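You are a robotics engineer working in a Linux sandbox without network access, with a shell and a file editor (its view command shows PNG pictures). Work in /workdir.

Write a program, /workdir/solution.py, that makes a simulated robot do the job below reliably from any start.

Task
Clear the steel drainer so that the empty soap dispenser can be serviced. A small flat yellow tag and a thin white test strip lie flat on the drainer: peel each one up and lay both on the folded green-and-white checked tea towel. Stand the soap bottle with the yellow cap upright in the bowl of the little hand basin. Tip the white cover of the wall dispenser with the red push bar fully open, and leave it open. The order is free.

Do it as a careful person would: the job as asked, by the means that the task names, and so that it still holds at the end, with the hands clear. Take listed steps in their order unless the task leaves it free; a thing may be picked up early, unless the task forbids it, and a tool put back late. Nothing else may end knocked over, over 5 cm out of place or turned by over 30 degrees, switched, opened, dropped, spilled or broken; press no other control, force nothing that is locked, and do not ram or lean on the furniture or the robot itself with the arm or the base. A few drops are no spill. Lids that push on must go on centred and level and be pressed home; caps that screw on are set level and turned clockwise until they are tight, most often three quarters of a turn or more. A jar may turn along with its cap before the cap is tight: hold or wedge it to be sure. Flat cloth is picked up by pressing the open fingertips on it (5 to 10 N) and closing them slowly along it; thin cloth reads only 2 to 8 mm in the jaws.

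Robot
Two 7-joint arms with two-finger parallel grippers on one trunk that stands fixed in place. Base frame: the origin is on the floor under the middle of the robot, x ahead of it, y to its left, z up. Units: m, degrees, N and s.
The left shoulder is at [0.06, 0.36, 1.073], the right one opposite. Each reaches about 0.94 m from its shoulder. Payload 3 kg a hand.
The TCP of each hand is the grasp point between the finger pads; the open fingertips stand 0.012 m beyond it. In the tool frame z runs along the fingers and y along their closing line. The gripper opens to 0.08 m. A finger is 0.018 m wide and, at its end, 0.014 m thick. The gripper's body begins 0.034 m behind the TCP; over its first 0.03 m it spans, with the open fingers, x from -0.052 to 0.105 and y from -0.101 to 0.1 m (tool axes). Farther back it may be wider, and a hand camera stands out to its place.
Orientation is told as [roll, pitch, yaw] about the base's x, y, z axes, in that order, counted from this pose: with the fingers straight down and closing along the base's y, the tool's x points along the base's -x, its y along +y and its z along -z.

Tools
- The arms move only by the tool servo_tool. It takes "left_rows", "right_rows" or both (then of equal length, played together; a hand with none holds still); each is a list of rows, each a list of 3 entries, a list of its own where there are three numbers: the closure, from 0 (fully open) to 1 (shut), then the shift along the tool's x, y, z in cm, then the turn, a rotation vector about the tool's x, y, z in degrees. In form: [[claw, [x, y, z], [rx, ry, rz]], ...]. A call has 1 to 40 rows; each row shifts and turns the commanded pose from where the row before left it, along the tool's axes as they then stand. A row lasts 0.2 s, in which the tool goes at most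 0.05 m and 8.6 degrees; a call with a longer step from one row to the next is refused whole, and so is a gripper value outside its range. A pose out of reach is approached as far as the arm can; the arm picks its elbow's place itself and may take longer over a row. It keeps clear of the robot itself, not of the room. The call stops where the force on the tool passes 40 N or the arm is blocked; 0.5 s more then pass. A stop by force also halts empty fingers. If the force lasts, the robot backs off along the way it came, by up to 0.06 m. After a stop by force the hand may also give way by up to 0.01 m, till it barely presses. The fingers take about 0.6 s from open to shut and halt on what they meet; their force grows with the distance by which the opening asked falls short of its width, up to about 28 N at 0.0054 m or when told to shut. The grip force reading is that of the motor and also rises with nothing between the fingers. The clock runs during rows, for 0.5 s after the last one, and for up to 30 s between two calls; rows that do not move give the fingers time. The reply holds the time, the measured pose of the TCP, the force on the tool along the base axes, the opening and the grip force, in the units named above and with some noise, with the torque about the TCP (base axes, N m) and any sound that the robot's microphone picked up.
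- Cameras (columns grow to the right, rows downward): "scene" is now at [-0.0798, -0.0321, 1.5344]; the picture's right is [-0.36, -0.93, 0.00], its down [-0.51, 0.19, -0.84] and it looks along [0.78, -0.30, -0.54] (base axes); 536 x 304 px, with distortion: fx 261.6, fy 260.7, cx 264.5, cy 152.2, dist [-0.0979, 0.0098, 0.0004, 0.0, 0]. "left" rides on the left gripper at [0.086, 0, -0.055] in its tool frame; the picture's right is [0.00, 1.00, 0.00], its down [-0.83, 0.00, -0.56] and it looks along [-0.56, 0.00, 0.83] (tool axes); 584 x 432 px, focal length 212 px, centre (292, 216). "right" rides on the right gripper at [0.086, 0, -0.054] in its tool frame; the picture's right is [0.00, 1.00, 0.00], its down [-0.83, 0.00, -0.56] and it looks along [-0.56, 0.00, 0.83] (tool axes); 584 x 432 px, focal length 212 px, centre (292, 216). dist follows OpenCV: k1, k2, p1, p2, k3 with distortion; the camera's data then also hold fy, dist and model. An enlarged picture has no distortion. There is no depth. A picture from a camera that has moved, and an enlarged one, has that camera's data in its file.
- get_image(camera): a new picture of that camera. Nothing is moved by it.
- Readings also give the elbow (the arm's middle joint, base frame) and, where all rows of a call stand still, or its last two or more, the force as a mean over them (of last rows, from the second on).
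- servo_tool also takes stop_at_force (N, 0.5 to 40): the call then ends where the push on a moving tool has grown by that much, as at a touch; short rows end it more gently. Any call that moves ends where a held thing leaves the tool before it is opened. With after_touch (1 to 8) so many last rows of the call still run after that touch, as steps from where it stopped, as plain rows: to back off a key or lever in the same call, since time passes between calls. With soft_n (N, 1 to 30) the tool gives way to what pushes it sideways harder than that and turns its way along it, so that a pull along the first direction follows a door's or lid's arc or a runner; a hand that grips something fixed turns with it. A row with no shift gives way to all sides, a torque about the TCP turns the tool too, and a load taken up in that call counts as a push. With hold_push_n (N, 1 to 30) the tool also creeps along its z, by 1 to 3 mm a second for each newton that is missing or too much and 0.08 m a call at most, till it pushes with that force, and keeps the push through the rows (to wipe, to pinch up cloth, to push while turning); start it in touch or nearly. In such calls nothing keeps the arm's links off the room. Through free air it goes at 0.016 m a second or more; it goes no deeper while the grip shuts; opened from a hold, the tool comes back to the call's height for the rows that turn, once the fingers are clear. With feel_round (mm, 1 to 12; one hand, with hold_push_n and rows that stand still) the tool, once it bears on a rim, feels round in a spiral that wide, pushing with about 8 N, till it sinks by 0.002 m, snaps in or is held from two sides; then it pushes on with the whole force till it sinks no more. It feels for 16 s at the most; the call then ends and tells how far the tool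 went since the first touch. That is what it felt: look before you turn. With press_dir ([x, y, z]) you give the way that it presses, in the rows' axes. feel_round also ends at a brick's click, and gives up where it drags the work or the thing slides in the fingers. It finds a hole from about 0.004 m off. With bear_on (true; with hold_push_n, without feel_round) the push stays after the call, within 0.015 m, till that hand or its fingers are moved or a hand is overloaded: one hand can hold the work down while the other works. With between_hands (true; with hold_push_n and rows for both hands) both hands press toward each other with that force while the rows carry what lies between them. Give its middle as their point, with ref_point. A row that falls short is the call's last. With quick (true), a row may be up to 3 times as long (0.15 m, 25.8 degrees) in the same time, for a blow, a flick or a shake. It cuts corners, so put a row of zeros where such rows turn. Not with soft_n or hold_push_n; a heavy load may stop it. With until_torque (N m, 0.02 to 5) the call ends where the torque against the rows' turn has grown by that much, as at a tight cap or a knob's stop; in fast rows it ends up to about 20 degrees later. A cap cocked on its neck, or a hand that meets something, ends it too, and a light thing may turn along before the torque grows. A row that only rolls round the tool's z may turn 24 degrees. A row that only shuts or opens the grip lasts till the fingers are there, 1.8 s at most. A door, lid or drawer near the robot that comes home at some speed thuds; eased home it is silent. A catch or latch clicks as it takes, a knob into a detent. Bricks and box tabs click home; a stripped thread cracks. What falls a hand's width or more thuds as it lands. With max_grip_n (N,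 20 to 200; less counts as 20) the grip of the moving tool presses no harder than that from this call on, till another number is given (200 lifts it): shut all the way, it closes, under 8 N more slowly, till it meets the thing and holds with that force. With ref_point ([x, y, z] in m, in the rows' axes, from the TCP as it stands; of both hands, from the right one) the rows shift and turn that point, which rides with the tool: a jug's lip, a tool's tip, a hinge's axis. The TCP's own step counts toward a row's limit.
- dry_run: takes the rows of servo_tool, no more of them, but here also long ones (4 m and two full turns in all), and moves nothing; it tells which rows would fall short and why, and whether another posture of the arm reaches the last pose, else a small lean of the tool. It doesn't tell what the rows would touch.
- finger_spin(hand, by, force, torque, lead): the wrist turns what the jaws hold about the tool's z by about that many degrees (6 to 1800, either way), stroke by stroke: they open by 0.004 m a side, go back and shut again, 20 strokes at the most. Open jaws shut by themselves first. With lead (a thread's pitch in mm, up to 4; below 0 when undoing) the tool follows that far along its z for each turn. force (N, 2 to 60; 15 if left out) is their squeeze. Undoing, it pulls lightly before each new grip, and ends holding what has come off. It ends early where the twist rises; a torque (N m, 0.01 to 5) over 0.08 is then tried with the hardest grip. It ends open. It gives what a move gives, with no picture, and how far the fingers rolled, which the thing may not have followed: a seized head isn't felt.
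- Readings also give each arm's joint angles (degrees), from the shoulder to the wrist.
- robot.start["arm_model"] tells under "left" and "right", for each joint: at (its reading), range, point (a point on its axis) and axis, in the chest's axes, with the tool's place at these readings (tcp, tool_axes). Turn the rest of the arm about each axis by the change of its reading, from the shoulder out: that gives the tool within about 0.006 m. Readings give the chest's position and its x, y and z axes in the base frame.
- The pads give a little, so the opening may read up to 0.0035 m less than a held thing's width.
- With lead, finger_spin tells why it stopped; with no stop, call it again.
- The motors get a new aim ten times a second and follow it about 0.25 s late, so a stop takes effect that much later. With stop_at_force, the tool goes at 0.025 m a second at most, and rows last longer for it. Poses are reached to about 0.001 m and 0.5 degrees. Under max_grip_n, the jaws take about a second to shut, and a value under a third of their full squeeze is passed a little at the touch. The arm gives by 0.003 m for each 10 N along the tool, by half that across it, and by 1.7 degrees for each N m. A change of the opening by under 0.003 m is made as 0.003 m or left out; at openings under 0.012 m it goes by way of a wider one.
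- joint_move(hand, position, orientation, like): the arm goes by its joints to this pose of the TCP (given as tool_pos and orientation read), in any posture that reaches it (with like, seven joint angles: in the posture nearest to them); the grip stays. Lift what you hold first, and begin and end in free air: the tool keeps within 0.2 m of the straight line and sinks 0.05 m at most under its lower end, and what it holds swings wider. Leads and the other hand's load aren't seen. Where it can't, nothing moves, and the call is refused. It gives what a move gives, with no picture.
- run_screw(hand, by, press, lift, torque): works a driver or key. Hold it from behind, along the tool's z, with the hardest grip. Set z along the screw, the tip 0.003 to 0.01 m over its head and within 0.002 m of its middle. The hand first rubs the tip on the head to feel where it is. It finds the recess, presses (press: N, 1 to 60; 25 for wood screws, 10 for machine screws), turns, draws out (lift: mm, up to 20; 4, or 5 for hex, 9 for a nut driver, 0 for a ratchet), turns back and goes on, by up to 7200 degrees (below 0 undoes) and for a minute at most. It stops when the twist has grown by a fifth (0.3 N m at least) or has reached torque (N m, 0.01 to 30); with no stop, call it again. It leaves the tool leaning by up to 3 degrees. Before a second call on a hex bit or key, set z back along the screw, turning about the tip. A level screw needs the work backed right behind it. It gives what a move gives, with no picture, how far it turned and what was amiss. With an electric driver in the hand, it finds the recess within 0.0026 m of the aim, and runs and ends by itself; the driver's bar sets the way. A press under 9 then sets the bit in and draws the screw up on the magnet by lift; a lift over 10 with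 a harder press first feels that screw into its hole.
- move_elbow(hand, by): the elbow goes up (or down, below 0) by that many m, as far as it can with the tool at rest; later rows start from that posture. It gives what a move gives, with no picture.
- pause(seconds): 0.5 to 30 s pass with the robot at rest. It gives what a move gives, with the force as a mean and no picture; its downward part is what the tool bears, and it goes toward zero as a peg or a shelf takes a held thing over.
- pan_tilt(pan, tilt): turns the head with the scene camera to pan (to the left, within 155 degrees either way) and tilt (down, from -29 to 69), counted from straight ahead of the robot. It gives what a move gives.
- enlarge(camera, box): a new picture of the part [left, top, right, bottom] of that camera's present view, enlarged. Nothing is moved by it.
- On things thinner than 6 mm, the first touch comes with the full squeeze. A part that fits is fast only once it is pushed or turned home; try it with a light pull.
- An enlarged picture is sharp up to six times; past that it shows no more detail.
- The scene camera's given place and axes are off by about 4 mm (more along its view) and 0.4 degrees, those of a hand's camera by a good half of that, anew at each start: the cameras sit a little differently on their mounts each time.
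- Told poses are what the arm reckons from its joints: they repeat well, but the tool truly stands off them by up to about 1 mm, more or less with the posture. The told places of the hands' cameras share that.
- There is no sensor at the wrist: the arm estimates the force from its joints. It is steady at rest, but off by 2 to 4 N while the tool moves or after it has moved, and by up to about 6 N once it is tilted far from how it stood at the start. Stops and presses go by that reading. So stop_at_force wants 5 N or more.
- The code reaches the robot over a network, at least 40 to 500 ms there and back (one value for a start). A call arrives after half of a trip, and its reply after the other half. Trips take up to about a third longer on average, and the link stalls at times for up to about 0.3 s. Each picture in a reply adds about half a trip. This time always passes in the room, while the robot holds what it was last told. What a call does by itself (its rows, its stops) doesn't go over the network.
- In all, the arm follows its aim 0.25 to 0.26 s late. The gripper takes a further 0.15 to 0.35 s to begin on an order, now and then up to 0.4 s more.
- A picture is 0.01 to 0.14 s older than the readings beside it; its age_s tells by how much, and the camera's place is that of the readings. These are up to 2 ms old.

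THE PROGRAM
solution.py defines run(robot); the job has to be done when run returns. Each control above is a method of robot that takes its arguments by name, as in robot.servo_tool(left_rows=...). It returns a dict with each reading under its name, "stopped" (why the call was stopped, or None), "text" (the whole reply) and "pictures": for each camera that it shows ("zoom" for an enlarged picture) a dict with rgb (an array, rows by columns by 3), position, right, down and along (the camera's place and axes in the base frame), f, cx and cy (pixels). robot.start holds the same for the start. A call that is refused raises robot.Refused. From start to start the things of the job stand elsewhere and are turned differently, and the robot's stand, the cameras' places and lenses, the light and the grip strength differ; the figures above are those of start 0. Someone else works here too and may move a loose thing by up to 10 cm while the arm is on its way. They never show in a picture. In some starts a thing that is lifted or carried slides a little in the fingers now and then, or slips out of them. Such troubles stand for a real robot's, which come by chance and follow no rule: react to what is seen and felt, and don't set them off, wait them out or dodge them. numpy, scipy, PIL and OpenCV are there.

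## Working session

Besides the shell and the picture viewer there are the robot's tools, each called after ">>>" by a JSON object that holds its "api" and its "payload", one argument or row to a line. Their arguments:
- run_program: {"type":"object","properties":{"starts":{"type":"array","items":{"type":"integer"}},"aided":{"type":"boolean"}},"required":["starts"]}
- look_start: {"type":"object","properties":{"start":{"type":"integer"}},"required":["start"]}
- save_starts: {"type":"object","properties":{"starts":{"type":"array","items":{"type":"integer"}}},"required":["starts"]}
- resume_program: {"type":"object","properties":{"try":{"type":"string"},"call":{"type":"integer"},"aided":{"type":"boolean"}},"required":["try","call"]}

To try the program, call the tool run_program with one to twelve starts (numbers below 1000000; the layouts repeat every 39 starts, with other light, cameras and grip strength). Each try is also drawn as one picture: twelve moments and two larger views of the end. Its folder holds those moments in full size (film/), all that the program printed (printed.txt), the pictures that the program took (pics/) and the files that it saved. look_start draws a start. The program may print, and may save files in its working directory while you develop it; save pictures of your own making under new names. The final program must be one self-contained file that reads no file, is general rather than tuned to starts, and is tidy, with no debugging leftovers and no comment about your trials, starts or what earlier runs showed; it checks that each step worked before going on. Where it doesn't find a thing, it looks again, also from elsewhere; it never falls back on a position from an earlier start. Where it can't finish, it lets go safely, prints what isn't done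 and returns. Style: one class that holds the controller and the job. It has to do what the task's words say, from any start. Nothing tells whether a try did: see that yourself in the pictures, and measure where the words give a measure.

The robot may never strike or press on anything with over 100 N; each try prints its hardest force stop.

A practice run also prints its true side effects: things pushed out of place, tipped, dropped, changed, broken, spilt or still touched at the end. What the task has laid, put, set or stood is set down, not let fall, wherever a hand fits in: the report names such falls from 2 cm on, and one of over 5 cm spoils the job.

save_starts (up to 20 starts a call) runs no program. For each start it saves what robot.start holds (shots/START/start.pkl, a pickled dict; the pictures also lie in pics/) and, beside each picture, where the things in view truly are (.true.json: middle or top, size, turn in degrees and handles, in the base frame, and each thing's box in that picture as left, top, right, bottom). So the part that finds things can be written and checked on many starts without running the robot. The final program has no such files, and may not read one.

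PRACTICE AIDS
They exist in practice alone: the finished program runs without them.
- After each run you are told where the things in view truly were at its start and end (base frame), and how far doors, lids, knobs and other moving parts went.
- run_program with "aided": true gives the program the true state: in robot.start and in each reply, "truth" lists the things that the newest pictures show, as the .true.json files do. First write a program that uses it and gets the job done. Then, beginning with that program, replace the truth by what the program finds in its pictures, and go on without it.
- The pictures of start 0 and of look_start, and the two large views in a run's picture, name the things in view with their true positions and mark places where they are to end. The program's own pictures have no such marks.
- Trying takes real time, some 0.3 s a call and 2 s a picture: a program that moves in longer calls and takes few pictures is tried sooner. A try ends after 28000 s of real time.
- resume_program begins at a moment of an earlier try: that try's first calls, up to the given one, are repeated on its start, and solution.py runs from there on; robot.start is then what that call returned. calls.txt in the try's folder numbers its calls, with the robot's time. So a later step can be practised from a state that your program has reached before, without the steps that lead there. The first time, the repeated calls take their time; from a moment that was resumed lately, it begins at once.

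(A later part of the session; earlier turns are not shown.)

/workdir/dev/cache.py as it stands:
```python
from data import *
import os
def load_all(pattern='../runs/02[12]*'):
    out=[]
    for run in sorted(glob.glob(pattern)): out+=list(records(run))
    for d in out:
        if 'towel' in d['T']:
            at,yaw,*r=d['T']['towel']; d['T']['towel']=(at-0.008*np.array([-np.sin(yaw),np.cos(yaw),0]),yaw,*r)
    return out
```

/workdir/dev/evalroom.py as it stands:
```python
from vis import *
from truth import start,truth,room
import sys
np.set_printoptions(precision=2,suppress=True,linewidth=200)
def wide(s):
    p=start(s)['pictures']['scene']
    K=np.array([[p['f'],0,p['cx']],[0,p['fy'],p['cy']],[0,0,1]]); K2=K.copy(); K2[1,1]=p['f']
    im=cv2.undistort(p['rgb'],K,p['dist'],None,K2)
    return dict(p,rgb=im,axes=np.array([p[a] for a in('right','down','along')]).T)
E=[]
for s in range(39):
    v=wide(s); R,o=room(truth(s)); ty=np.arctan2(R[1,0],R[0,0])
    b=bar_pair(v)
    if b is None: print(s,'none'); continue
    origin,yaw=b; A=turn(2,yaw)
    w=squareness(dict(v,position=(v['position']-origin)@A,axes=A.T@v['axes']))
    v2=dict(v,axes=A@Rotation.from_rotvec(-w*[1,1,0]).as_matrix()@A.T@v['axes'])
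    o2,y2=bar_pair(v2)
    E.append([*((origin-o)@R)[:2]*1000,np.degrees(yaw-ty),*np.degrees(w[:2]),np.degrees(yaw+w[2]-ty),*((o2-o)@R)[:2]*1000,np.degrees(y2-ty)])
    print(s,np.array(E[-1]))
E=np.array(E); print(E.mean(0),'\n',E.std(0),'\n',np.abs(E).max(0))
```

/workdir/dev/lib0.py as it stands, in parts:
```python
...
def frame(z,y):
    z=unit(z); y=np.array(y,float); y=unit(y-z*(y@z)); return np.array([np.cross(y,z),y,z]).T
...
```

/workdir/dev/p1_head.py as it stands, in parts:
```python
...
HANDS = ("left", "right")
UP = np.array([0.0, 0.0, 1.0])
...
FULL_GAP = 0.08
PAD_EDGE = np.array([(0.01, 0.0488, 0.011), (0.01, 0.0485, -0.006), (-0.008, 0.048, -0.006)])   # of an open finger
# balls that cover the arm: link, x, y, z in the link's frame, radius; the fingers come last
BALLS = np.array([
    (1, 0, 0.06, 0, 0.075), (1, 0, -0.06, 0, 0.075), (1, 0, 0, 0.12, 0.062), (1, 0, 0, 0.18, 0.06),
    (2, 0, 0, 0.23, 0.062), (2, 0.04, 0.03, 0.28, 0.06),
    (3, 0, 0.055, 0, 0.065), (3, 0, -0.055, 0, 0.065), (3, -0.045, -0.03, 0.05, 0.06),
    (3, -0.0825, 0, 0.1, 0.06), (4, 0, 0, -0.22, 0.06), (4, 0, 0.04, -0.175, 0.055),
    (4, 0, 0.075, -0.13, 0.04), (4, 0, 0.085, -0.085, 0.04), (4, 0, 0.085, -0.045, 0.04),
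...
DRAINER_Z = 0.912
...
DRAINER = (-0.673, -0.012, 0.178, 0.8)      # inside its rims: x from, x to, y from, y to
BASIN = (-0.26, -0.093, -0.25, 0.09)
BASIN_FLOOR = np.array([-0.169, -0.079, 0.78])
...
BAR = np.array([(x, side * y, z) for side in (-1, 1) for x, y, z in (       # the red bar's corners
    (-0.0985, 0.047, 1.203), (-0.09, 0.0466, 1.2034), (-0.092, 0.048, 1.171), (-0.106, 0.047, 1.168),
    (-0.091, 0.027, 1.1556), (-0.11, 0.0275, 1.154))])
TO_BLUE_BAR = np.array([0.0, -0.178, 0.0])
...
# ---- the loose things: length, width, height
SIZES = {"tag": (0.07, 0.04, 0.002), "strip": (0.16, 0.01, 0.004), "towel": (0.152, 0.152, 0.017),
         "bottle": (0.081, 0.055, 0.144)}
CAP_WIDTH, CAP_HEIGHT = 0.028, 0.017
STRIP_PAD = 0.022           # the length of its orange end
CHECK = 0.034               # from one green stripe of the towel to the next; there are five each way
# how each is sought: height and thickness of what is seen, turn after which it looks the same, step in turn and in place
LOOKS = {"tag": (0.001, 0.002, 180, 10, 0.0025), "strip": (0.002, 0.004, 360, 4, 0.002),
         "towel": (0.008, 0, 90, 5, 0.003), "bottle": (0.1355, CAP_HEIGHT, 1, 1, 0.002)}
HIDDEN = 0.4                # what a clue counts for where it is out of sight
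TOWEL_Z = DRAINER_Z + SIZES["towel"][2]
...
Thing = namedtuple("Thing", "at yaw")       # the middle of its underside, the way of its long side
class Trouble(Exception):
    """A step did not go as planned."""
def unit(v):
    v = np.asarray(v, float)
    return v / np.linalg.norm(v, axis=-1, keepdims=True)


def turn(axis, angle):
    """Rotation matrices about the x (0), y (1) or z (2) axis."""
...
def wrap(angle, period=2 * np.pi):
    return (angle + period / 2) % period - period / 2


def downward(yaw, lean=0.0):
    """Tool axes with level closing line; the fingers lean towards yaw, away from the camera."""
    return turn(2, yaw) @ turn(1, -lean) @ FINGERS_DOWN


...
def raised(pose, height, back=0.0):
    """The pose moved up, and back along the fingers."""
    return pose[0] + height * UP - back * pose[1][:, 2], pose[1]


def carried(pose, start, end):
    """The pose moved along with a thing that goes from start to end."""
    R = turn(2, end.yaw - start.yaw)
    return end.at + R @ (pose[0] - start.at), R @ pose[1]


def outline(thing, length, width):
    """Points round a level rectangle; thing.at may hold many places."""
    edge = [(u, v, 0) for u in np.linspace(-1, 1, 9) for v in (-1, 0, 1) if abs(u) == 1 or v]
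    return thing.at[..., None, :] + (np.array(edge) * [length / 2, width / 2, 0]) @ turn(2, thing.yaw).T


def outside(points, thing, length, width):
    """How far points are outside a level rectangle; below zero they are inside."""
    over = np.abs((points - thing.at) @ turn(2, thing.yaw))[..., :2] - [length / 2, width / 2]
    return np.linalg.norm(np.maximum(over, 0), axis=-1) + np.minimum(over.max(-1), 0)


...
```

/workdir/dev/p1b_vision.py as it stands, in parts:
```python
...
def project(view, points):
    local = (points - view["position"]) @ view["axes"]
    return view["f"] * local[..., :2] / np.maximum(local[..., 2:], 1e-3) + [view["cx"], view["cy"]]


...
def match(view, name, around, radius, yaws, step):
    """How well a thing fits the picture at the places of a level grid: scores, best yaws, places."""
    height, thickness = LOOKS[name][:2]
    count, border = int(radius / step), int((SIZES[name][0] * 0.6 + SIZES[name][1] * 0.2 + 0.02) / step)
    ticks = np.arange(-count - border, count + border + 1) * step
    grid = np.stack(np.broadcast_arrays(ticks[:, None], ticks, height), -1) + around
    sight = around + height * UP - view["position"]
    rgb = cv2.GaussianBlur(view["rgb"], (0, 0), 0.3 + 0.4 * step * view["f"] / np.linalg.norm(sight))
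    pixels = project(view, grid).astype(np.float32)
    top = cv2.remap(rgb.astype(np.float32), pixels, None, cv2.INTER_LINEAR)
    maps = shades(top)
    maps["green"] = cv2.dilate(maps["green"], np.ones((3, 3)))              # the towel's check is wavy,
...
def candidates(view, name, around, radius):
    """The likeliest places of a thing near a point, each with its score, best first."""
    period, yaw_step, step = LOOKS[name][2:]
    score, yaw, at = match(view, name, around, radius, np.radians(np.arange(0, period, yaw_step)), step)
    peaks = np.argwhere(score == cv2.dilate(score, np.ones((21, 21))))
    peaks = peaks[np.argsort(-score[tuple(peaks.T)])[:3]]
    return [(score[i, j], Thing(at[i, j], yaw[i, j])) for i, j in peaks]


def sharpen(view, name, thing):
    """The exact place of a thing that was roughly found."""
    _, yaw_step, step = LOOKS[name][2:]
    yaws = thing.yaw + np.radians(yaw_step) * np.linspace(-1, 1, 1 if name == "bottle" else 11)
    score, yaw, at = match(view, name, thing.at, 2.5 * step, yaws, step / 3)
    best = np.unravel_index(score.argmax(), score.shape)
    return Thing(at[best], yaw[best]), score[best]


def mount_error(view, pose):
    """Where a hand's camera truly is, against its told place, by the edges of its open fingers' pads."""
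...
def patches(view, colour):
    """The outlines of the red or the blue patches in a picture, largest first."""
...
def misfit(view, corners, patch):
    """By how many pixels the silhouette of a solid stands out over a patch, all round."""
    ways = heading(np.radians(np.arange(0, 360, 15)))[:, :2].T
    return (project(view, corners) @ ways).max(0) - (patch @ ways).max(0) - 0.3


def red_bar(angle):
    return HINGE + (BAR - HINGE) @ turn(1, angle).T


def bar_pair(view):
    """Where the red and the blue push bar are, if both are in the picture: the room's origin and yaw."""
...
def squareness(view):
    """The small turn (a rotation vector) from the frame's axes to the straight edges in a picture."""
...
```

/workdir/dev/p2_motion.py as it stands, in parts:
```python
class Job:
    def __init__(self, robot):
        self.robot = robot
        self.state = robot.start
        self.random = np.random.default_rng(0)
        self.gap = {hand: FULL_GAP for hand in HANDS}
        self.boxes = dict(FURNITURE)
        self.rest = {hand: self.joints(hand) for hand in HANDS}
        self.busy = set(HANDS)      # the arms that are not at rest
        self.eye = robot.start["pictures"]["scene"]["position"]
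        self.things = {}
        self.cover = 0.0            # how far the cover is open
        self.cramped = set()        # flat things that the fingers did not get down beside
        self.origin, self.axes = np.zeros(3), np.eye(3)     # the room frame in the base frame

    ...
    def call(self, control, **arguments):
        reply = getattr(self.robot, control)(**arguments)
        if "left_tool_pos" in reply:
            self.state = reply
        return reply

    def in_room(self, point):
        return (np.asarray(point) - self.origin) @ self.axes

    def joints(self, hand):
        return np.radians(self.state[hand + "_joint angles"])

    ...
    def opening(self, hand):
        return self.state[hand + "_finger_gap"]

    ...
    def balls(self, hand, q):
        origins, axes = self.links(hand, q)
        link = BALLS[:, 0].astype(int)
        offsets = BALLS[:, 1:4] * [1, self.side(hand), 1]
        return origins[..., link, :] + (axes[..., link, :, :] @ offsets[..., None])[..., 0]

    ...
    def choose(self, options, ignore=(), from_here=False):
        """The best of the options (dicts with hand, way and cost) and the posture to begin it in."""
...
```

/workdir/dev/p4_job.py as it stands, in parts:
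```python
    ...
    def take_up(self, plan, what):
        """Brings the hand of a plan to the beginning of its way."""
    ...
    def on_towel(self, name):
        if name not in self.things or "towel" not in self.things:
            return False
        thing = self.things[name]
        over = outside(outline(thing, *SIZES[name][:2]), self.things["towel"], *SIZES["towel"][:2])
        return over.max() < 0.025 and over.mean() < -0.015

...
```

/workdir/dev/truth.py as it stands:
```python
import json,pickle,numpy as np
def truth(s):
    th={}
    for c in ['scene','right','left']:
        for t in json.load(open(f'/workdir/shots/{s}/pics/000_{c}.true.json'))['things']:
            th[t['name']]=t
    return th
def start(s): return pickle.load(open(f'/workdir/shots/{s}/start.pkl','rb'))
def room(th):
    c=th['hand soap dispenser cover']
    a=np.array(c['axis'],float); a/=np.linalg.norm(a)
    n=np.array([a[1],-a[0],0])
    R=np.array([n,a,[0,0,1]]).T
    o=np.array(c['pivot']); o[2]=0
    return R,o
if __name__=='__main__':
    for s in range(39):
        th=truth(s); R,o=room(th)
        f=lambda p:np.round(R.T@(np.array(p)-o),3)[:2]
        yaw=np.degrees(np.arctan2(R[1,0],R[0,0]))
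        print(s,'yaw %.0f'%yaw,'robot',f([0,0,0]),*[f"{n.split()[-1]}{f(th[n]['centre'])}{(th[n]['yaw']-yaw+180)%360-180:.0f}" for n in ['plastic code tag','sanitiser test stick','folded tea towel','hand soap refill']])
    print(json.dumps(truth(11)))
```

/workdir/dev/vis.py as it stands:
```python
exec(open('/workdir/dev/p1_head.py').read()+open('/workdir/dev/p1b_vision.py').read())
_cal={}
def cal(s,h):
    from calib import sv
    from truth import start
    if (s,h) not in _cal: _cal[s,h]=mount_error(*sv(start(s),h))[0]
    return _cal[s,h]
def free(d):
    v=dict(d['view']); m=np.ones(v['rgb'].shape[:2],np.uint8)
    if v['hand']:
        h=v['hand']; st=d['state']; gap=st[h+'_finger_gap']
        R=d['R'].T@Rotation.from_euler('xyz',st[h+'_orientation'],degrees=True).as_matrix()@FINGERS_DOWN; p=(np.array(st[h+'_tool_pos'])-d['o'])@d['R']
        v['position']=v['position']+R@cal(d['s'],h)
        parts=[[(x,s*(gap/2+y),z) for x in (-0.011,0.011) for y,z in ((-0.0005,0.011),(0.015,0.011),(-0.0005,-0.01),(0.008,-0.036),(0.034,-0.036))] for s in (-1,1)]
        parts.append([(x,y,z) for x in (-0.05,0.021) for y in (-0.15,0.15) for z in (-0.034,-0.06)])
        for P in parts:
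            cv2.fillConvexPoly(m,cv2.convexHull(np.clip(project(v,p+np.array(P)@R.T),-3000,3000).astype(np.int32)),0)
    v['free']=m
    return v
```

```bash
cd /workdir/dev; cat > evalroom2.py <<'EOF'
from cache import *
from vis import *
from truth import start
np.set_printoptions(precision=1,suppress=True,linewidth=200)
exec(open('evalroom.py').read().split('E=[]')[0].split('linewidth=200)')[1])
out={k:[] for k in('none','dz','rot','rot+dz')}; RE={k:[] for k in out}
for run in sorted(glob.glob('../runs/02[12]*')):
    D=load_all(run); s=D[0]['s']; R,o=D[0]['R'],D[0]['o']
    v=wide(s); origin,yaw=bar_pair(v); A=turn(2,yaw)
    w=squareness(dict(v,position=(v['position']-origin)@A,axes=A.T@v['axes']))
    C=(A.T@v['axes']).T@Rotation.from_rotvec(-w*[1,1,0]).as_matrix()@(A.T@v['axes'])
    A=turn(2,yaw+w[2])
    for var in out:
        def view(d,og,dz):
            p=d['pic']; ax=np.array([p[a] for a in('right','down','along')]).T
            return dict(p,position=(p['position']-og)@A+dz*UP,axes=A.T@ax@(C if 'rot' in var else np.eye(3)),free=np.ones(p['rgb'].shape[:2],np.uint8))
        z=view(D[0],origin,0); red,blue=patches(z,'red')[0],patches(z,'blue')[0]
        r=least_squares(lambda x:np.concatenate([misfit(z,BAR+x,red),misfit(z,BAR+TO_BLUE_BAR+x,blue)]),np.zeros(3),x_scale=0.001,loss='soft_l1').x
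        og=origin+A@(r*[1,1,0]); dz=-r[2] if 'dz' in var else 0
        RE[var].append([*(((og-o)@R)[:2]*1000),*(((og+A@[-0.67,0.18,0]-o)@R-[-0.67,0.18,0])[:2]*1000)])
        seen=set()
        for d in D:
            for name,kind in(('tag','drainer'),('strip','drainer'),('bottle','drainer'),('towel','towel'),('tag','towel'),('bottle','basin')):
                if d['kind']==kind and (name,kind) not in seen:
                    at=d['T'][name][0]
                    if kind=='towel' and name=='tag' and at[2]<0.92 or kind=='basin' and at[2]>0.8: continue
                    seen.add((name,kind)); u=view(d,og,dz)
                    th=sharpen(u,name,candidates(u,name,at,0.04)[0][1])[0]
                    out[var].append([np.linalg.norm(th.at-at)*1000,np.linalg.norm(og+A@th.at-(o+R@at))*1000])
for k in out:
    e=np.array(out[k]); print(k,'room/base err median',np.median(e,0),'90%',np.percentile(e,90,axis=0),'max',e.max(0),'origin, corner rms',np.sqrt((np.array(RE[k])**2).mean(0)),'max',np.abs(RE[k]).max(0))
EOF
python evalroom2.py
```

```text
none room/base err median [8.6 7.7] 90% [14.7 14.7] max [24.2 21.1] origin, corner rms [4.9 4.3 5.1 3. ] max [13.3  7.5 13.2  6.5]
dz room/base err median [4.1 5.5] 90% [8.9 8.4] max [13.7 16. ] origin, corner rms [4.9 4.3 5.1 3. ] max [13.3  7.5 13.2  6.5]
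rot room/base err median [6.9 6.3] 90% [13.2 12.5] max [18.  18.6] origin, corner rms [5.2 4.7 5.5 2.6] max [13.8  8.8 13.7  5.3]
rot+dz room/base err median [4.1 5.4] 90% [8.4 8.4] max [14.9 16.4] origin, corner rms [5.2 4.7 5.5 2.6] max [13.8  8.8 13.7  5.3]
```

```bash
cd /workdir/dev; cat > p3_see.py <<'EOF'

    # ------------------------------------------------------------------ taking pictures

    def view(self, picture, camera, carrier):
        """A picture with its camera's true place, and the axes of what carries it, in the room frame."""
        axes = np.array([picture[axis] for axis in ("right", "down", "along")]).T
        return dict(picture, position=self.in_room(picture["position"]) + carrier @ self.mounts[camera],
                    axes=self.axes.T @ axes, carrier=carrier, free=np.ones(picture["rgb"].shape[:2], np.uint8))

    def snap(self, hand):
        """A picture of a hand's camera, with the gripper marked as in the way."""
        picture = self.call("get_image", camera=hand)["pictures"][hand]
        p, R = self.pose(hand)
        view = self.view(picture, hand, R)
        finger = FINGER + [0, self.opening(hand) / 2, 0]
        for part in (finger, finger * [1, -1, 1], PALM):
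            corners = np.clip(project(view, p + part @ R.T), -3000, 3000).astype(np.int32)
            cv2.fillConvexPoly(view["free"], cv2.convexHull(corners), 0)
        return view

    def head_view(self, pan, tilt, towards=None):
        """Turns the head and takes a picture, enlarged to the given lines of sight (in the base frame)."""
        scene, tilt = self.robot.start["pictures"]["scene"], np.clip(tilt, *np.radians([-29, 69]))
        self.call("pan_tilt", pan=float(np.degrees(pan)), tilt=float(np.degrees(tilt)))
        head, size = turn(2, pan) @ turn(1, tilt), scene["rgb"].shape[1::-1]
        box = [(0, 0), size]
        if towards is not None:
            ahead, left, up = (towards @ head).T
            flat = np.stack([-left, -up], -1) / ahead[:, None]
            flat *= 1 + scene.get("dist", [0])[0] * np.minimum((flat ** 2).sum(-1, keepdims=True), 1.5)
            pixels = scene["f"] * flat + [scene["cx"], scene["cy"]]
            box = np.clip([pixels.min(0) - 8, pixels.max(0) + 8], 0, size)
        picture = self.call("enlarge", camera="scene", box=np.ravel(box).astype(int).tolist())["pictures"]["zoom"]
        self.eye = picture["position"]
        return self.view(picture, "scene", self.axes.T @ head)

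    def gaze(self, points, aside=0.0):
        """An enlarged picture of the points, with the head turned to them or so far aside."""
        towards = unit((np.asarray(points) - self.in_room(self.eye)) @ self.axes.T)
        middle = unit(towards.mean(0))
        return self.head_view(np.arctan2(middle[1], middle[0]) + aside, -np.arcsin(middle[2]), towards)

    def blocked(self, hand, q, points):
        """Whether the arm, in each of these postures, stands between the head and each of the points."""
        eye = self.in_room(self.eye)
        centres = self.balls(hand, q) - eye
        along = np.clip(centres @ unit(points - eye).T, 0, None)
        beside = np.sqrt(np.abs((centres ** 2).sum(-1)[..., None] - along ** 2)) - BALLS[:, 4, None]
        return beside.min(-2) < 0.025

    # ------------------------------------------------------------------ the room and the cover

    def calibrate_hands(self):
        for hand in HANDS:
            view = self.view(self.robot.start["pictures"][hand], hand, self.pose(hand)[1])
            error, fit = mount_error(view, self.pose(hand))
            if fit > 0.6:
                self.mounts[hand] = error

    def find_room(self):
        """Fits the room frame to the dispensers' push bars and to the straight edges round them."""
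        along = self.robot.start["pictures"]["scene"]["along"]
        for aside, tilt in product(np.radians([0, -45, 45, -90, 90]), np.radians([30, 10])):
            picture = self.head_view(np.arctan2(along[1], along[0]) + aside, tilt)
            pair = bar_pair(picture)
            if pair:
                break
        else:
            raise Trouble("the dispensers are nowhere to be seen")
        self.origin, self.axes = pair[0], turn(2, pair[1])
        self.axes = self.axes @ turn(2, squareness(self.view(dict(picture, **dict(zip(
            ("right", "down", "along"), picture["axes"].T))), "scene", np.eye(3)))[2])
        bars = np.vstack([BAR, BAR + TO_BLUE_BAR])
        views = [self.gaze(bars + [[[0, -0.02, -0.02]], [[0, 0.02, 0.02]]][k][0], aside) for k, aside in ()]
EOF
python - <<'EOF'
s=open('/workdir/dev/p3_see.py').read()
s=s[:s.index('        self.origin, self.axes = pair[0]')]
s+='''        self.origin, self.axes = pair[0], turn(2, pair[1])
        self.axes = self.axes @ turn(2, squareness(self.view(picture, "scene", np.eye(3)))[2])
        region = list(product([-0.1], (-0.26, 0.08), (1.13, 1.23)))
        seen = [(view, bar, patch) for view in [self.gaze(region, aside) for aside in np.radians([-32, 32, 0])]
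                for colour, bar in (("red", BAR), ("blue", BAR + TO_BLUE_BAR)) for patch in matching(view, colour, bar)]
        if len(seen) < 3:
            raise Trouble("the dispensers' push bars are not clearly seen")

        def misses(x):
            return np.concatenate([x[2:] / [0.007, 0.003, 0.007]] + [
                misfit(view, bar + [x[0], x[1], 0] - view["carrier"] @ x[2:], patch) for view, bar, patch in seen])

        x = least_squares(misses, np.zeros(5), x_scale=0.001, loss="soft_l1").x
        self.origin, self.mounts["scene"] = self.origin + self.axes[:, :2] @ x[:2], x[2:]

    def read_cover(self, view):
        """Takes the cover's opening from where a picture shows its bar."""
        angles = np.radians(np.arange(0, 95, 0.5))
        fits = [(np.abs(misfit(view, red_bar(angle), patch)).mean() / np.ptp(patch, axis=0).max(), angle)
                for patch in patches(view, "red") for angle in angles]
        if not fits or min(fits)[0] > 0.12:
            return False
        self.cover = min(fits)[1] if min(fits)[1] > np.radians(4) else 0.0
        return True

    def refine_room(self, hand):
        """Shifts the room frame to where a hand's camera sees the red bar from close by."""
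        view = self.snap(hand)
        found = matching(view, "red", red_bar(self.cover))
        if not found:
            raise Trouble("the hand does not see the red bar")
        shift = least_squares(lambda x: misfit(view, red_bar(self.cover) + x, found[0]), np.zeros(3),
                              x_scale=0.001, loss="soft_l1").x
        if self.cover:
            self.read_cover(view)
        elif np.abs(shift).max() < 0.025:
            self.origin = self.origin + self.axes[:, :2] @ shift[:2]

    # ------------------------------------------------------------------ the loose things

    def may_be(self, view, name, thing):
        """Whether the thing can rest where it seems to be."""
        pixel = project(view, thing.at + LOOKS[name].height * UP)
        x0, x1, y0, y1 = BASIN if thing.at[2] < DRAINER_Z - 0.05 else DRAINER
        if not ((0 < pixel).all() and (pixel < view["rgb"].shape[1::-1]).all()
                and x0 - 0.02 < thing.at[0] < x1 + 0.02 and y0 - 0.02 < thing.at[1] < y1 + 0.05):
            return False
        if name not in FLAT:
            return True
        sight = thing.at - view["position"]
        crossing = view["position"] + sight * (TOWEL_Z - view["position"][2]) / sight[2]
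        over_towel = "towel" in self.things and outside(crossing, self.things["towel"], *SIZES["towel"][:2]) < 0.003
        return over_towel == (thing.at[2] > DRAINER_Z + 0.005)

    def sightings(self, view, name, around, radius):
        """The places near a point where a picture may show a thing, with their scores, best first."""
        levels = {"towel": [DRAINER_Z], "bottle": [DRAINER_Z, BASIN_FLOOR[2]]}.get(name, [DRAINER_Z])
        if name in FLAT and "towel" in self.things and np.linalg.norm((self.things["towel"].at - around)[:2]) < 1.5 * radius + 0.11:
            levels = [DRAINER_Z, TOWEL_Z]
        return sorted(((score, thing) for level in levels
                       for score, thing in candidates(view, name, np.append(around[:2], level), radius)
                       if self.may_be(view, name, thing)), key=lambda sighting: -sighting[0])

    def recognise(self, view, name, around, radius):
        """The score and the exact place of a thing near a point, or None; the known place is preferred."""
        known = self.things.get(name)

        def merit(sighting):
            near = known is not None and np.linalg.norm(sighting[1].at - known.at) < 0.016
            return sighting[0] + 0.08 * near

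        best = max((sighting for sighting in self.sightings(view, name, around, radius)
                    if sighting[0] > LOOKS[name].sure), key=merit, default=None)
        if best is None:
            return None
        thing = sharpen(view, name, best[1])
        if known is not None:
            thing = Thing(thing.at, known.yaw + wrap(thing.yaw - known.yaw, np.radians(min(LOOKS[name].period, 180))))
        return best[0], thing

    def look_at(self, hand, name):
        """Finds a known thing again with a hand's camera, and what lies on it."""
        view, known = self.snap(hand), self.things[name]
        found = self.recognise(view, name, known.at, 0.13)
        if found is None:
            del self.things[name]
            raise Trouble(f"the hand does not see the {name} where it was")
        riders = [flat for flat in FLAT if name == "towel" and self.on_towel(flat)]
        self.things[name] = thing = found[1]
        for flat in riders:
            rider = self.things[flat]
            self.things[flat] = rider = Thing(carried((rider.at, np.eye(3)), known, thing)[0], rider.yaw + thing.yaw - known.yaw)
            self.things[flat] = (self.recognise(view, flat, rider.at, 0.04) or (0, rider))[1]
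        return thing

    def inspect(self, name, at):
        """Looks closely with the head for a thing at a place."""
        reach = SIZES[name][0] / 2 + 0.045
        view = self.gaze(outline(Thing(at + LOOKS[name].height * UP, 0.0), 2 * reach, 2 * reach))
        return self.recognise(view, name, at, 0.06)

    def scan(self, name, overview):
        """Looks closely at the likeliest places of a thing in a picture of the whole drainer."""
        tiles = product(np.linspace(*DRAINER[:2], 7)[1::2], np.linspace(*DRAINER[2:], 7)[1::2], [DRAINER_Z])
        hints = [hint for tile in tiles for hint in self.sightings(overview, name, np.array(tile), 0.125)]
        places = [BASIN_FLOOR + [0, y, 0] for y in (-0.05, 0.05)] if name == "bottle" else []
        for score, thing in sorted(hints, key=lambda hint: -hint[0], reverse=True):
            pass
'''
s=s[:s.index('        places = [BASIN_FLOOR')]
s+='''        places = []
        for score, thing in sorted(hints, key=lambda hint: -hint[0]):
            if score > 0.25 and len(places) < 4 and all(np.linalg.norm(thing.at - place) > 0.04 for place in places):
                places.append(thing.at)
        if name == "bottle":
            places += [BASIN_FLOOR + [0, y, 0] for y in (-0.05, 0.05)]
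        best = None
        for place in places:
            found = self.inspect(name, place)
            if found and (best is None or found[0] > best[0]):
                best = found
            if best and best[0] > min(LOOKS[name].sure + 0.2, 0.9):
                break
        return best

    def survey(self):
        """Looks with the head how everything stands; what the robot itself hides stays as the hands saw it."""
        overview = None
        for name in SIZES:
            known = self.things.get(name)
            found = known and self.inspect(name, known.at)
            if not found and known:
                top = outline(known, *SIZES[name][:2]) + LOOKS[name].height * UP
                if any(self.blocked(hand, self.joints(hand), top).any() for hand in HANDS):
                    continue
            if not found:
                self.things.pop(name, None)
                overview = overview or self.gaze(list(product(DRAINER[:2], DRAINER[2:], (DRAINER_Z, 1.06))))
                found = self.scan(name, overview)
            if found:
                self.things[name] = found[1]
        if "cover" in self.boxes:
            self.read_cover(self.gaze(np.vstack([red_bar(angle) for angle in np.radians([-5, 45, 95])])))

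    def search(self, name):
        """Looks for a thing with a hand's camera, from over one part of the drainer after another."""
        places = np.array(list(product(np.linspace(*DRAINER[:2], 5)[1::2], np.linspace(*DRAINER[2:], 5)[1::2], [DRAINER_Z])))
        if name == "bottle":
            places = np.vstack([places, BASIN_FLOOR])
        in_sight = ~np.any([self.blocked(hand, self.joints(hand), places) for hand in HANDS], 0)
        for place in places[np.argsort(in_sight, kind="stable")]:
            options = []
            for hand, yaw, lean in product(HANDS, np.radians(range(0, 360, 30)), np.radians([0, 20])):
                pose = raised((np.append(place[:2], DRAINER_Z), downward(yaw, lean)), 0, 0.22)
                options.append(dict(hand=hand, way=[pose], cost=lean, gap=FULL_GAP))
            plan = self.choose(options)
            if plan:
                view = self.snap(self.take_up(plan, f"look for the {name}"))
                found = [self.recognise(view, name, place + [x, y, 0], 0.11) for x, y in product((-0.1, 0.1), repeat=2)]
                if any(found):
                    self.things[name] = max(filter(None, found), key=lambda sighting: sighting[0])[1]
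                    return
        raise Trouble(f"the {name} is nowhere to be seen")
'''
open('/workdir/dev/p3_see.py','w').write(s)

s=open('/workdir/dev/p1b_vision.py').read()
s=s.replace('''    height, thickness = LOOKS[name][:2]
''','''    height, thickness = LOOKS[name].height, LOOKS[name].thickness
''')
s=s.replace('''    period, yaw_step, step = LOOKS[name][2:]
    score, yaw, at = match(view, name, around, radius, np.radians(np.arange(0, period, yaw_step)), step)
    peaks = np.argwhere(score == cv2.dilate(score, np.ones((21, 21))))
    peaks = peaks[np.argsort(-score[tuple(peaks.T)])[:3]]''','''    look = LOOKS[name]
    score, yaw, at = match(view, name, around, radius, np.radians(np.arange(0, look.period, look.swing)), look.step)
    peaks = np.argwhere(score == cv2.dilate(score, np.ones((11, 11))))
    peaks = peaks[np.argsort(-score[tuple(peaks.T)])[:8]]''')
s=s.replace('''    _, yaw_step, step = LOOKS[name][2:]
    yaws = thing.yaw + np.radians(yaw_step) * np.linspace(-1, 1, 1 if name == "bottle" else 11)
    score, yaw, at = match(view, name, thing.at, 2.5 * step, yaws, step / 3)''','''    look = LOOKS[name]
    yaws = thing.yaw + np.radians(look.swing) * np.linspace(-1, 1, 11)
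    score, yaw, at = match(view, name, thing.at, 2.5 * look.step, yaws, look.step / 3)''')
s=s.replace("    return Thing(at[best], yaw[best]), score[best]","    return Thing(at[best], yaw[best])")
s=s.replace('''def red_bar(angle):''','''def matching(view, colour, corners):
    """The patch of this colour, if there is one, that has the size of a solid and lies about where it does."""
    size = np.ptp(project(view, corners), axis=0).max()
    misses = [(misfit(view, corners, patch) / size, patch) for patch in patches(view, colour)]
    return [patch for miss, patch in misses
            if np.abs(miss).max() < 0.5 and np.abs(miss + np.roll(miss, len(miss) // 2)).max() < 0.2][:1]


def red_bar(angle):''')
open('/workdir/dev/p1b_vision.py','w').write(s)

s=open('/workdir/dev/p1_head.py').read()
a=s.index("# how each is sought"); b=s.index("HIDDEN =")
s=s[:a]+'''FLAT = ("tag", "strip")
# how each is sought: the height and thickness of what is seen of it (of the bottle, its cap), the turn
# after which it looks the same, the steps of the search in turn and in place, and the least score
Look = namedtuple("Look", "height thickness period swing step sure")
LOOKS = {"towel": Look(0.008, 0, 90, 5, 0.003, 0.47), "bottle": Look(0.1355, CAP_HEIGHT, 1, 1, 0.002, 0.66),
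         "tag": Look(0.001, 0.002, 180, 10, 0.0025, 0.6), "strip": Look(0.002, 0.004, 360, 4, 0.002, 0.71)}
'''+s[b:]
a=s.index("SIZES = {"); b=s.index("CAP_WIDTH, CAP")
s=s[:a]+'''SIZES = {"towel": (0.152, 0.152, 0.017), "bottle": (0.081, 0.055, 0.144),
         "tag": (0.07, 0.04, 0.002), "strip": (0.16, 0.01, 0.004)}
'''+s[b:]
s=s.replace('''PAD_EDGE =''','''# what a hand's camera sees of its gripper, in the tool frame: a shut finger, the palm, the back of an open pad
FINGER = np.array([(x, y, z) for x in (-0.011, 0.011)
                   for y, z in ((0, 0.011), (0.015, 0.011), (0, -0.01), (0.008, -0.036), (0.034, -0.036))])
PALM = np.array(list(product((-0.05, 0.021), (-0.15, 0.15), (-0.034, -0.06))))
PAD_EDGE =''').replace("   # of an open finger","")
open('/workdir/dev/p1_head.py','w').write(s)

s=open('/workdir/dev/p2_motion.py').read()
s=s.replace('''        self.things = {}
''','''        self.mounts = {camera: np.zeros(3) for camera in ("scene", *HANDS)}     # how far off the cameras sit
        self.things = {}
''')
open('/workdir/dev/p2_motion.py','w').write(s)
EOF
grep -n "dq [2-9][0-9]\|dq 1[0-9][0-9]" ../runs/02[12]*/printed.txt | cut -c1-210 | head -60
```

```text
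../runs/022_start1/printed.txt:73:  t159.4 joint r [-0.6717 -0.0363  1.5447] q [62, -51, 17, 71, -21, 150, 24] F [0.7 1.4 1.8] g 0.0198 0.0 clr 0.094 dq 62
../runs/022_start1/printed.txt:79:  t171.3 joint r [-0.5583  0.0621  1.5566] q [-24, -54, -17, 97, 47, 122, -32] F [ 1.3  2.9 -0.4] g 0.0198 0.0 clr 0.115 dq 27
../runs/022_start11/printed.txt:2:  t6.3 joint l [-0.9414  0.4175  1.5849] q [-25, -56, -16, 59, 17, 143, -52] F [1.4 2.3 0.4] g 0.0799 0.2 clr 0.065 dq 25
../runs/022_start17/printed.txt:2:  t6.7 joint l [-0.8687  0.1109  1.5846] q [-140, -58, -12, 59, 13, 142, -47] F [ 0.7 -1.  -0.4] g 0.08 0.0 clr 0.113 dq 20
../runs/022_start17/printed.txt:52:  t120.9 joint l [-0.8691  0.109   1.5846] q [-93, -56, 18, 58, -18, 144, -6] F [ 1.8 -0.5 -0.1] g 0.014 0.1 clr 0.048 dq 27
../runs/022_start17/printed.txt:78:  t180.6 joint l [-0.8683  0.1099  1.5843] q [-63, -43, 37, 54, -39, 155, 20] F [ 2.5 -0.8 -0.2] g 0.0198 0.2 clr -0.016 dq 57
../runs/022_start2/printed.txt:2:  t6.0 joint l [-0.8195  0.06    1.5837] q [-140, -58, -13, 60, 13, 142, -47] F [-0.1  0.4  0.2] g 0.08 0.0 clr 0.112 dq 20
../runs/022_start20/printed.txt:64:  t129.6 joint l [-0.9224  0.5676  1.5439] q [-48, -54, -14, 73, 17, 146, -73] F [-0.6 -1.1  2.7] g 0.014 0.0 clr -0.001 dq 48
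../runs/022_start20/printed.txt:90:  t177.2 joint l [-0.9221  0.5675  1.5442] q [-48, -54, -14, 73, 17, 146, -72] F [-1.5 -2.3  1.9] g 0.05 0.0 clr -0.001 dq 48
../runs/022_start20/printed.txt:137:  t263.5 joint l [-0.9228  0.5681  1.5446] q [-48, -54, -14, 73, 17, 146, -72] F [-0.5 -0.3  1.5] g 0.02 0.1 clr -0.000 dq 48
../runs/022_start20/printed.txt:147:  t287.6 joint r [-0.2181 -0.0007  1.131 ] q [86, 20, -77, 123, 164, 42, 31] F [ 0.8 -0.8  0. ] g 0.0602 0.0 clr 0.113 dq 301
../runs/022_start20/printed.txt:160:  t313.1 joint r [-0.2176 -0.0014  1.1307] q [163, -6, -151, 121, 163, 37, 10] F [ 1.3 -1.7 -0.6] g 0.0602 0.0 clr 0.082 dq 300
../runs/022_start20/printed.txt:179:  t338.8 joint r [-0.2181  0.0001  1.131 ] q [-19, 6, 34, 122, -164, 38, -16] F [ 1.1 -2.4 -0.2] g 0.0602 0.1 clr 0.091 dq 27
../runs/022_start20/printed.txt:181:  t348.3 joint r [-0.2173 -0.0013  1.1313] q [158, -6, -146, 121, 164, 36, 9] F [ 0.7 -1.9 -0.5] g 0.0602 0.1 clr 0.081 dq 301
../runs/022_start20/printed.txt:197:  t382.3 joint r [-0.2178 -0.0018  1.1299] q [158, -6, -146, 121, 164, 37, 9] F [-0.1 -1.7 -0.2] g 0.0602 0.1 clr 0.080 dq 301
../runs/022_start25/printed.txt:68:  t149.1 joint l [-0.942   0.7365  1.5998] q [81, -54, 22, 74, -27, 127, 11] F [ 4.  -1.3  1. ] g 0.0198 0.0 clr 0.146 dq 55
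../runs/022_start27/printed.txt:78:  t171.0 joint r [-0.3288 -0.211   1.4149] q [46, -41, -27, 110, -74, 130, -18] F [-0.9 -1.2 -2.8] g 0.0595 0.2 clr 0.067 dq 62
../runs/022_start31/printed.txt:84:  t206.0 joint r [-0.3287 -0.2115  1.415 ] q [45, -41, -27, 110, -75, 130, -18] F [ 0.1  1.3 -1.8] g 0.02 0.0 clr 0.067 dq 62
../runs/022_start37/printed.txt:50:  t103.6 joint r [-0.5362  0.4441  1.561 ] q [35, -5, -2, 77, -16, 50, -89] F [ 0.9 -0.2 -1.1] g 0.0 32.7 clr 0.084 dq 28
../runs/022_start37/printed.txt:51:  t106.8 joint r [-0.6655  0.5609  1.5333] q [-20, 24, 82, 74, -56, 29, -92] F [-2.1  0.8 -1.1] g 0.0 32.0 clr 0.151 dq 50
../runs/022_start37/printed.txt:103:  t190.4 joint r [-0.3457 -0.136   1.4706] q [10, -35, -9, 107, -68, 116, -24] F [-0.2  0.9  2.8] g 0.0196 0.1 clr 0.060 dq 33
../runs/022_start37/printed.txt:107:  t197.2 joint r [-0.2939 -0.3624  1.4465] q [-60, -36, 6, 129, -92, 69, -25] F [0.1 1.3 2.6] g 0.0196 0.1 clr 0.095 dq 24
../runs/022_start37/printed.txt:117:  t210.8 joint r [-0.3449 -0.1353  1.4688] q [10, -35, -9, 108, -68, 116, -24] F [-0.7  1.4  2. ] g 0.0196 0.0 clr 0.060 dq 33
../runs/022_start9/printed.txt:25:  t53.8 joint l [-0.9224  0.2681  1.5442] q [62, -51, 17, 72, -21, 149, 24] F [-0.7 -1.6  0.1] g 0.0602 0.0 clr 0.124 dq 62
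../runs/022_start9/printed.txt:50:  t97.5 joint l [-0.922   0.269   1.5443] q [-48, -54, -14, 73, 17, 146, -72] F [-0.4 -0.5  0.1] g 0.0497 0.0 clr 0.000 dq 48
../runs/022_start9/printed.txt:72:  t137.1 joint l [-0.641   0.6702  1.3949] q [36, -36, -69, 74, -6, 114, -49] F [-0.8  0.5 -1.4] g 0.0198 0.1 clr 0.198 dq 26
```

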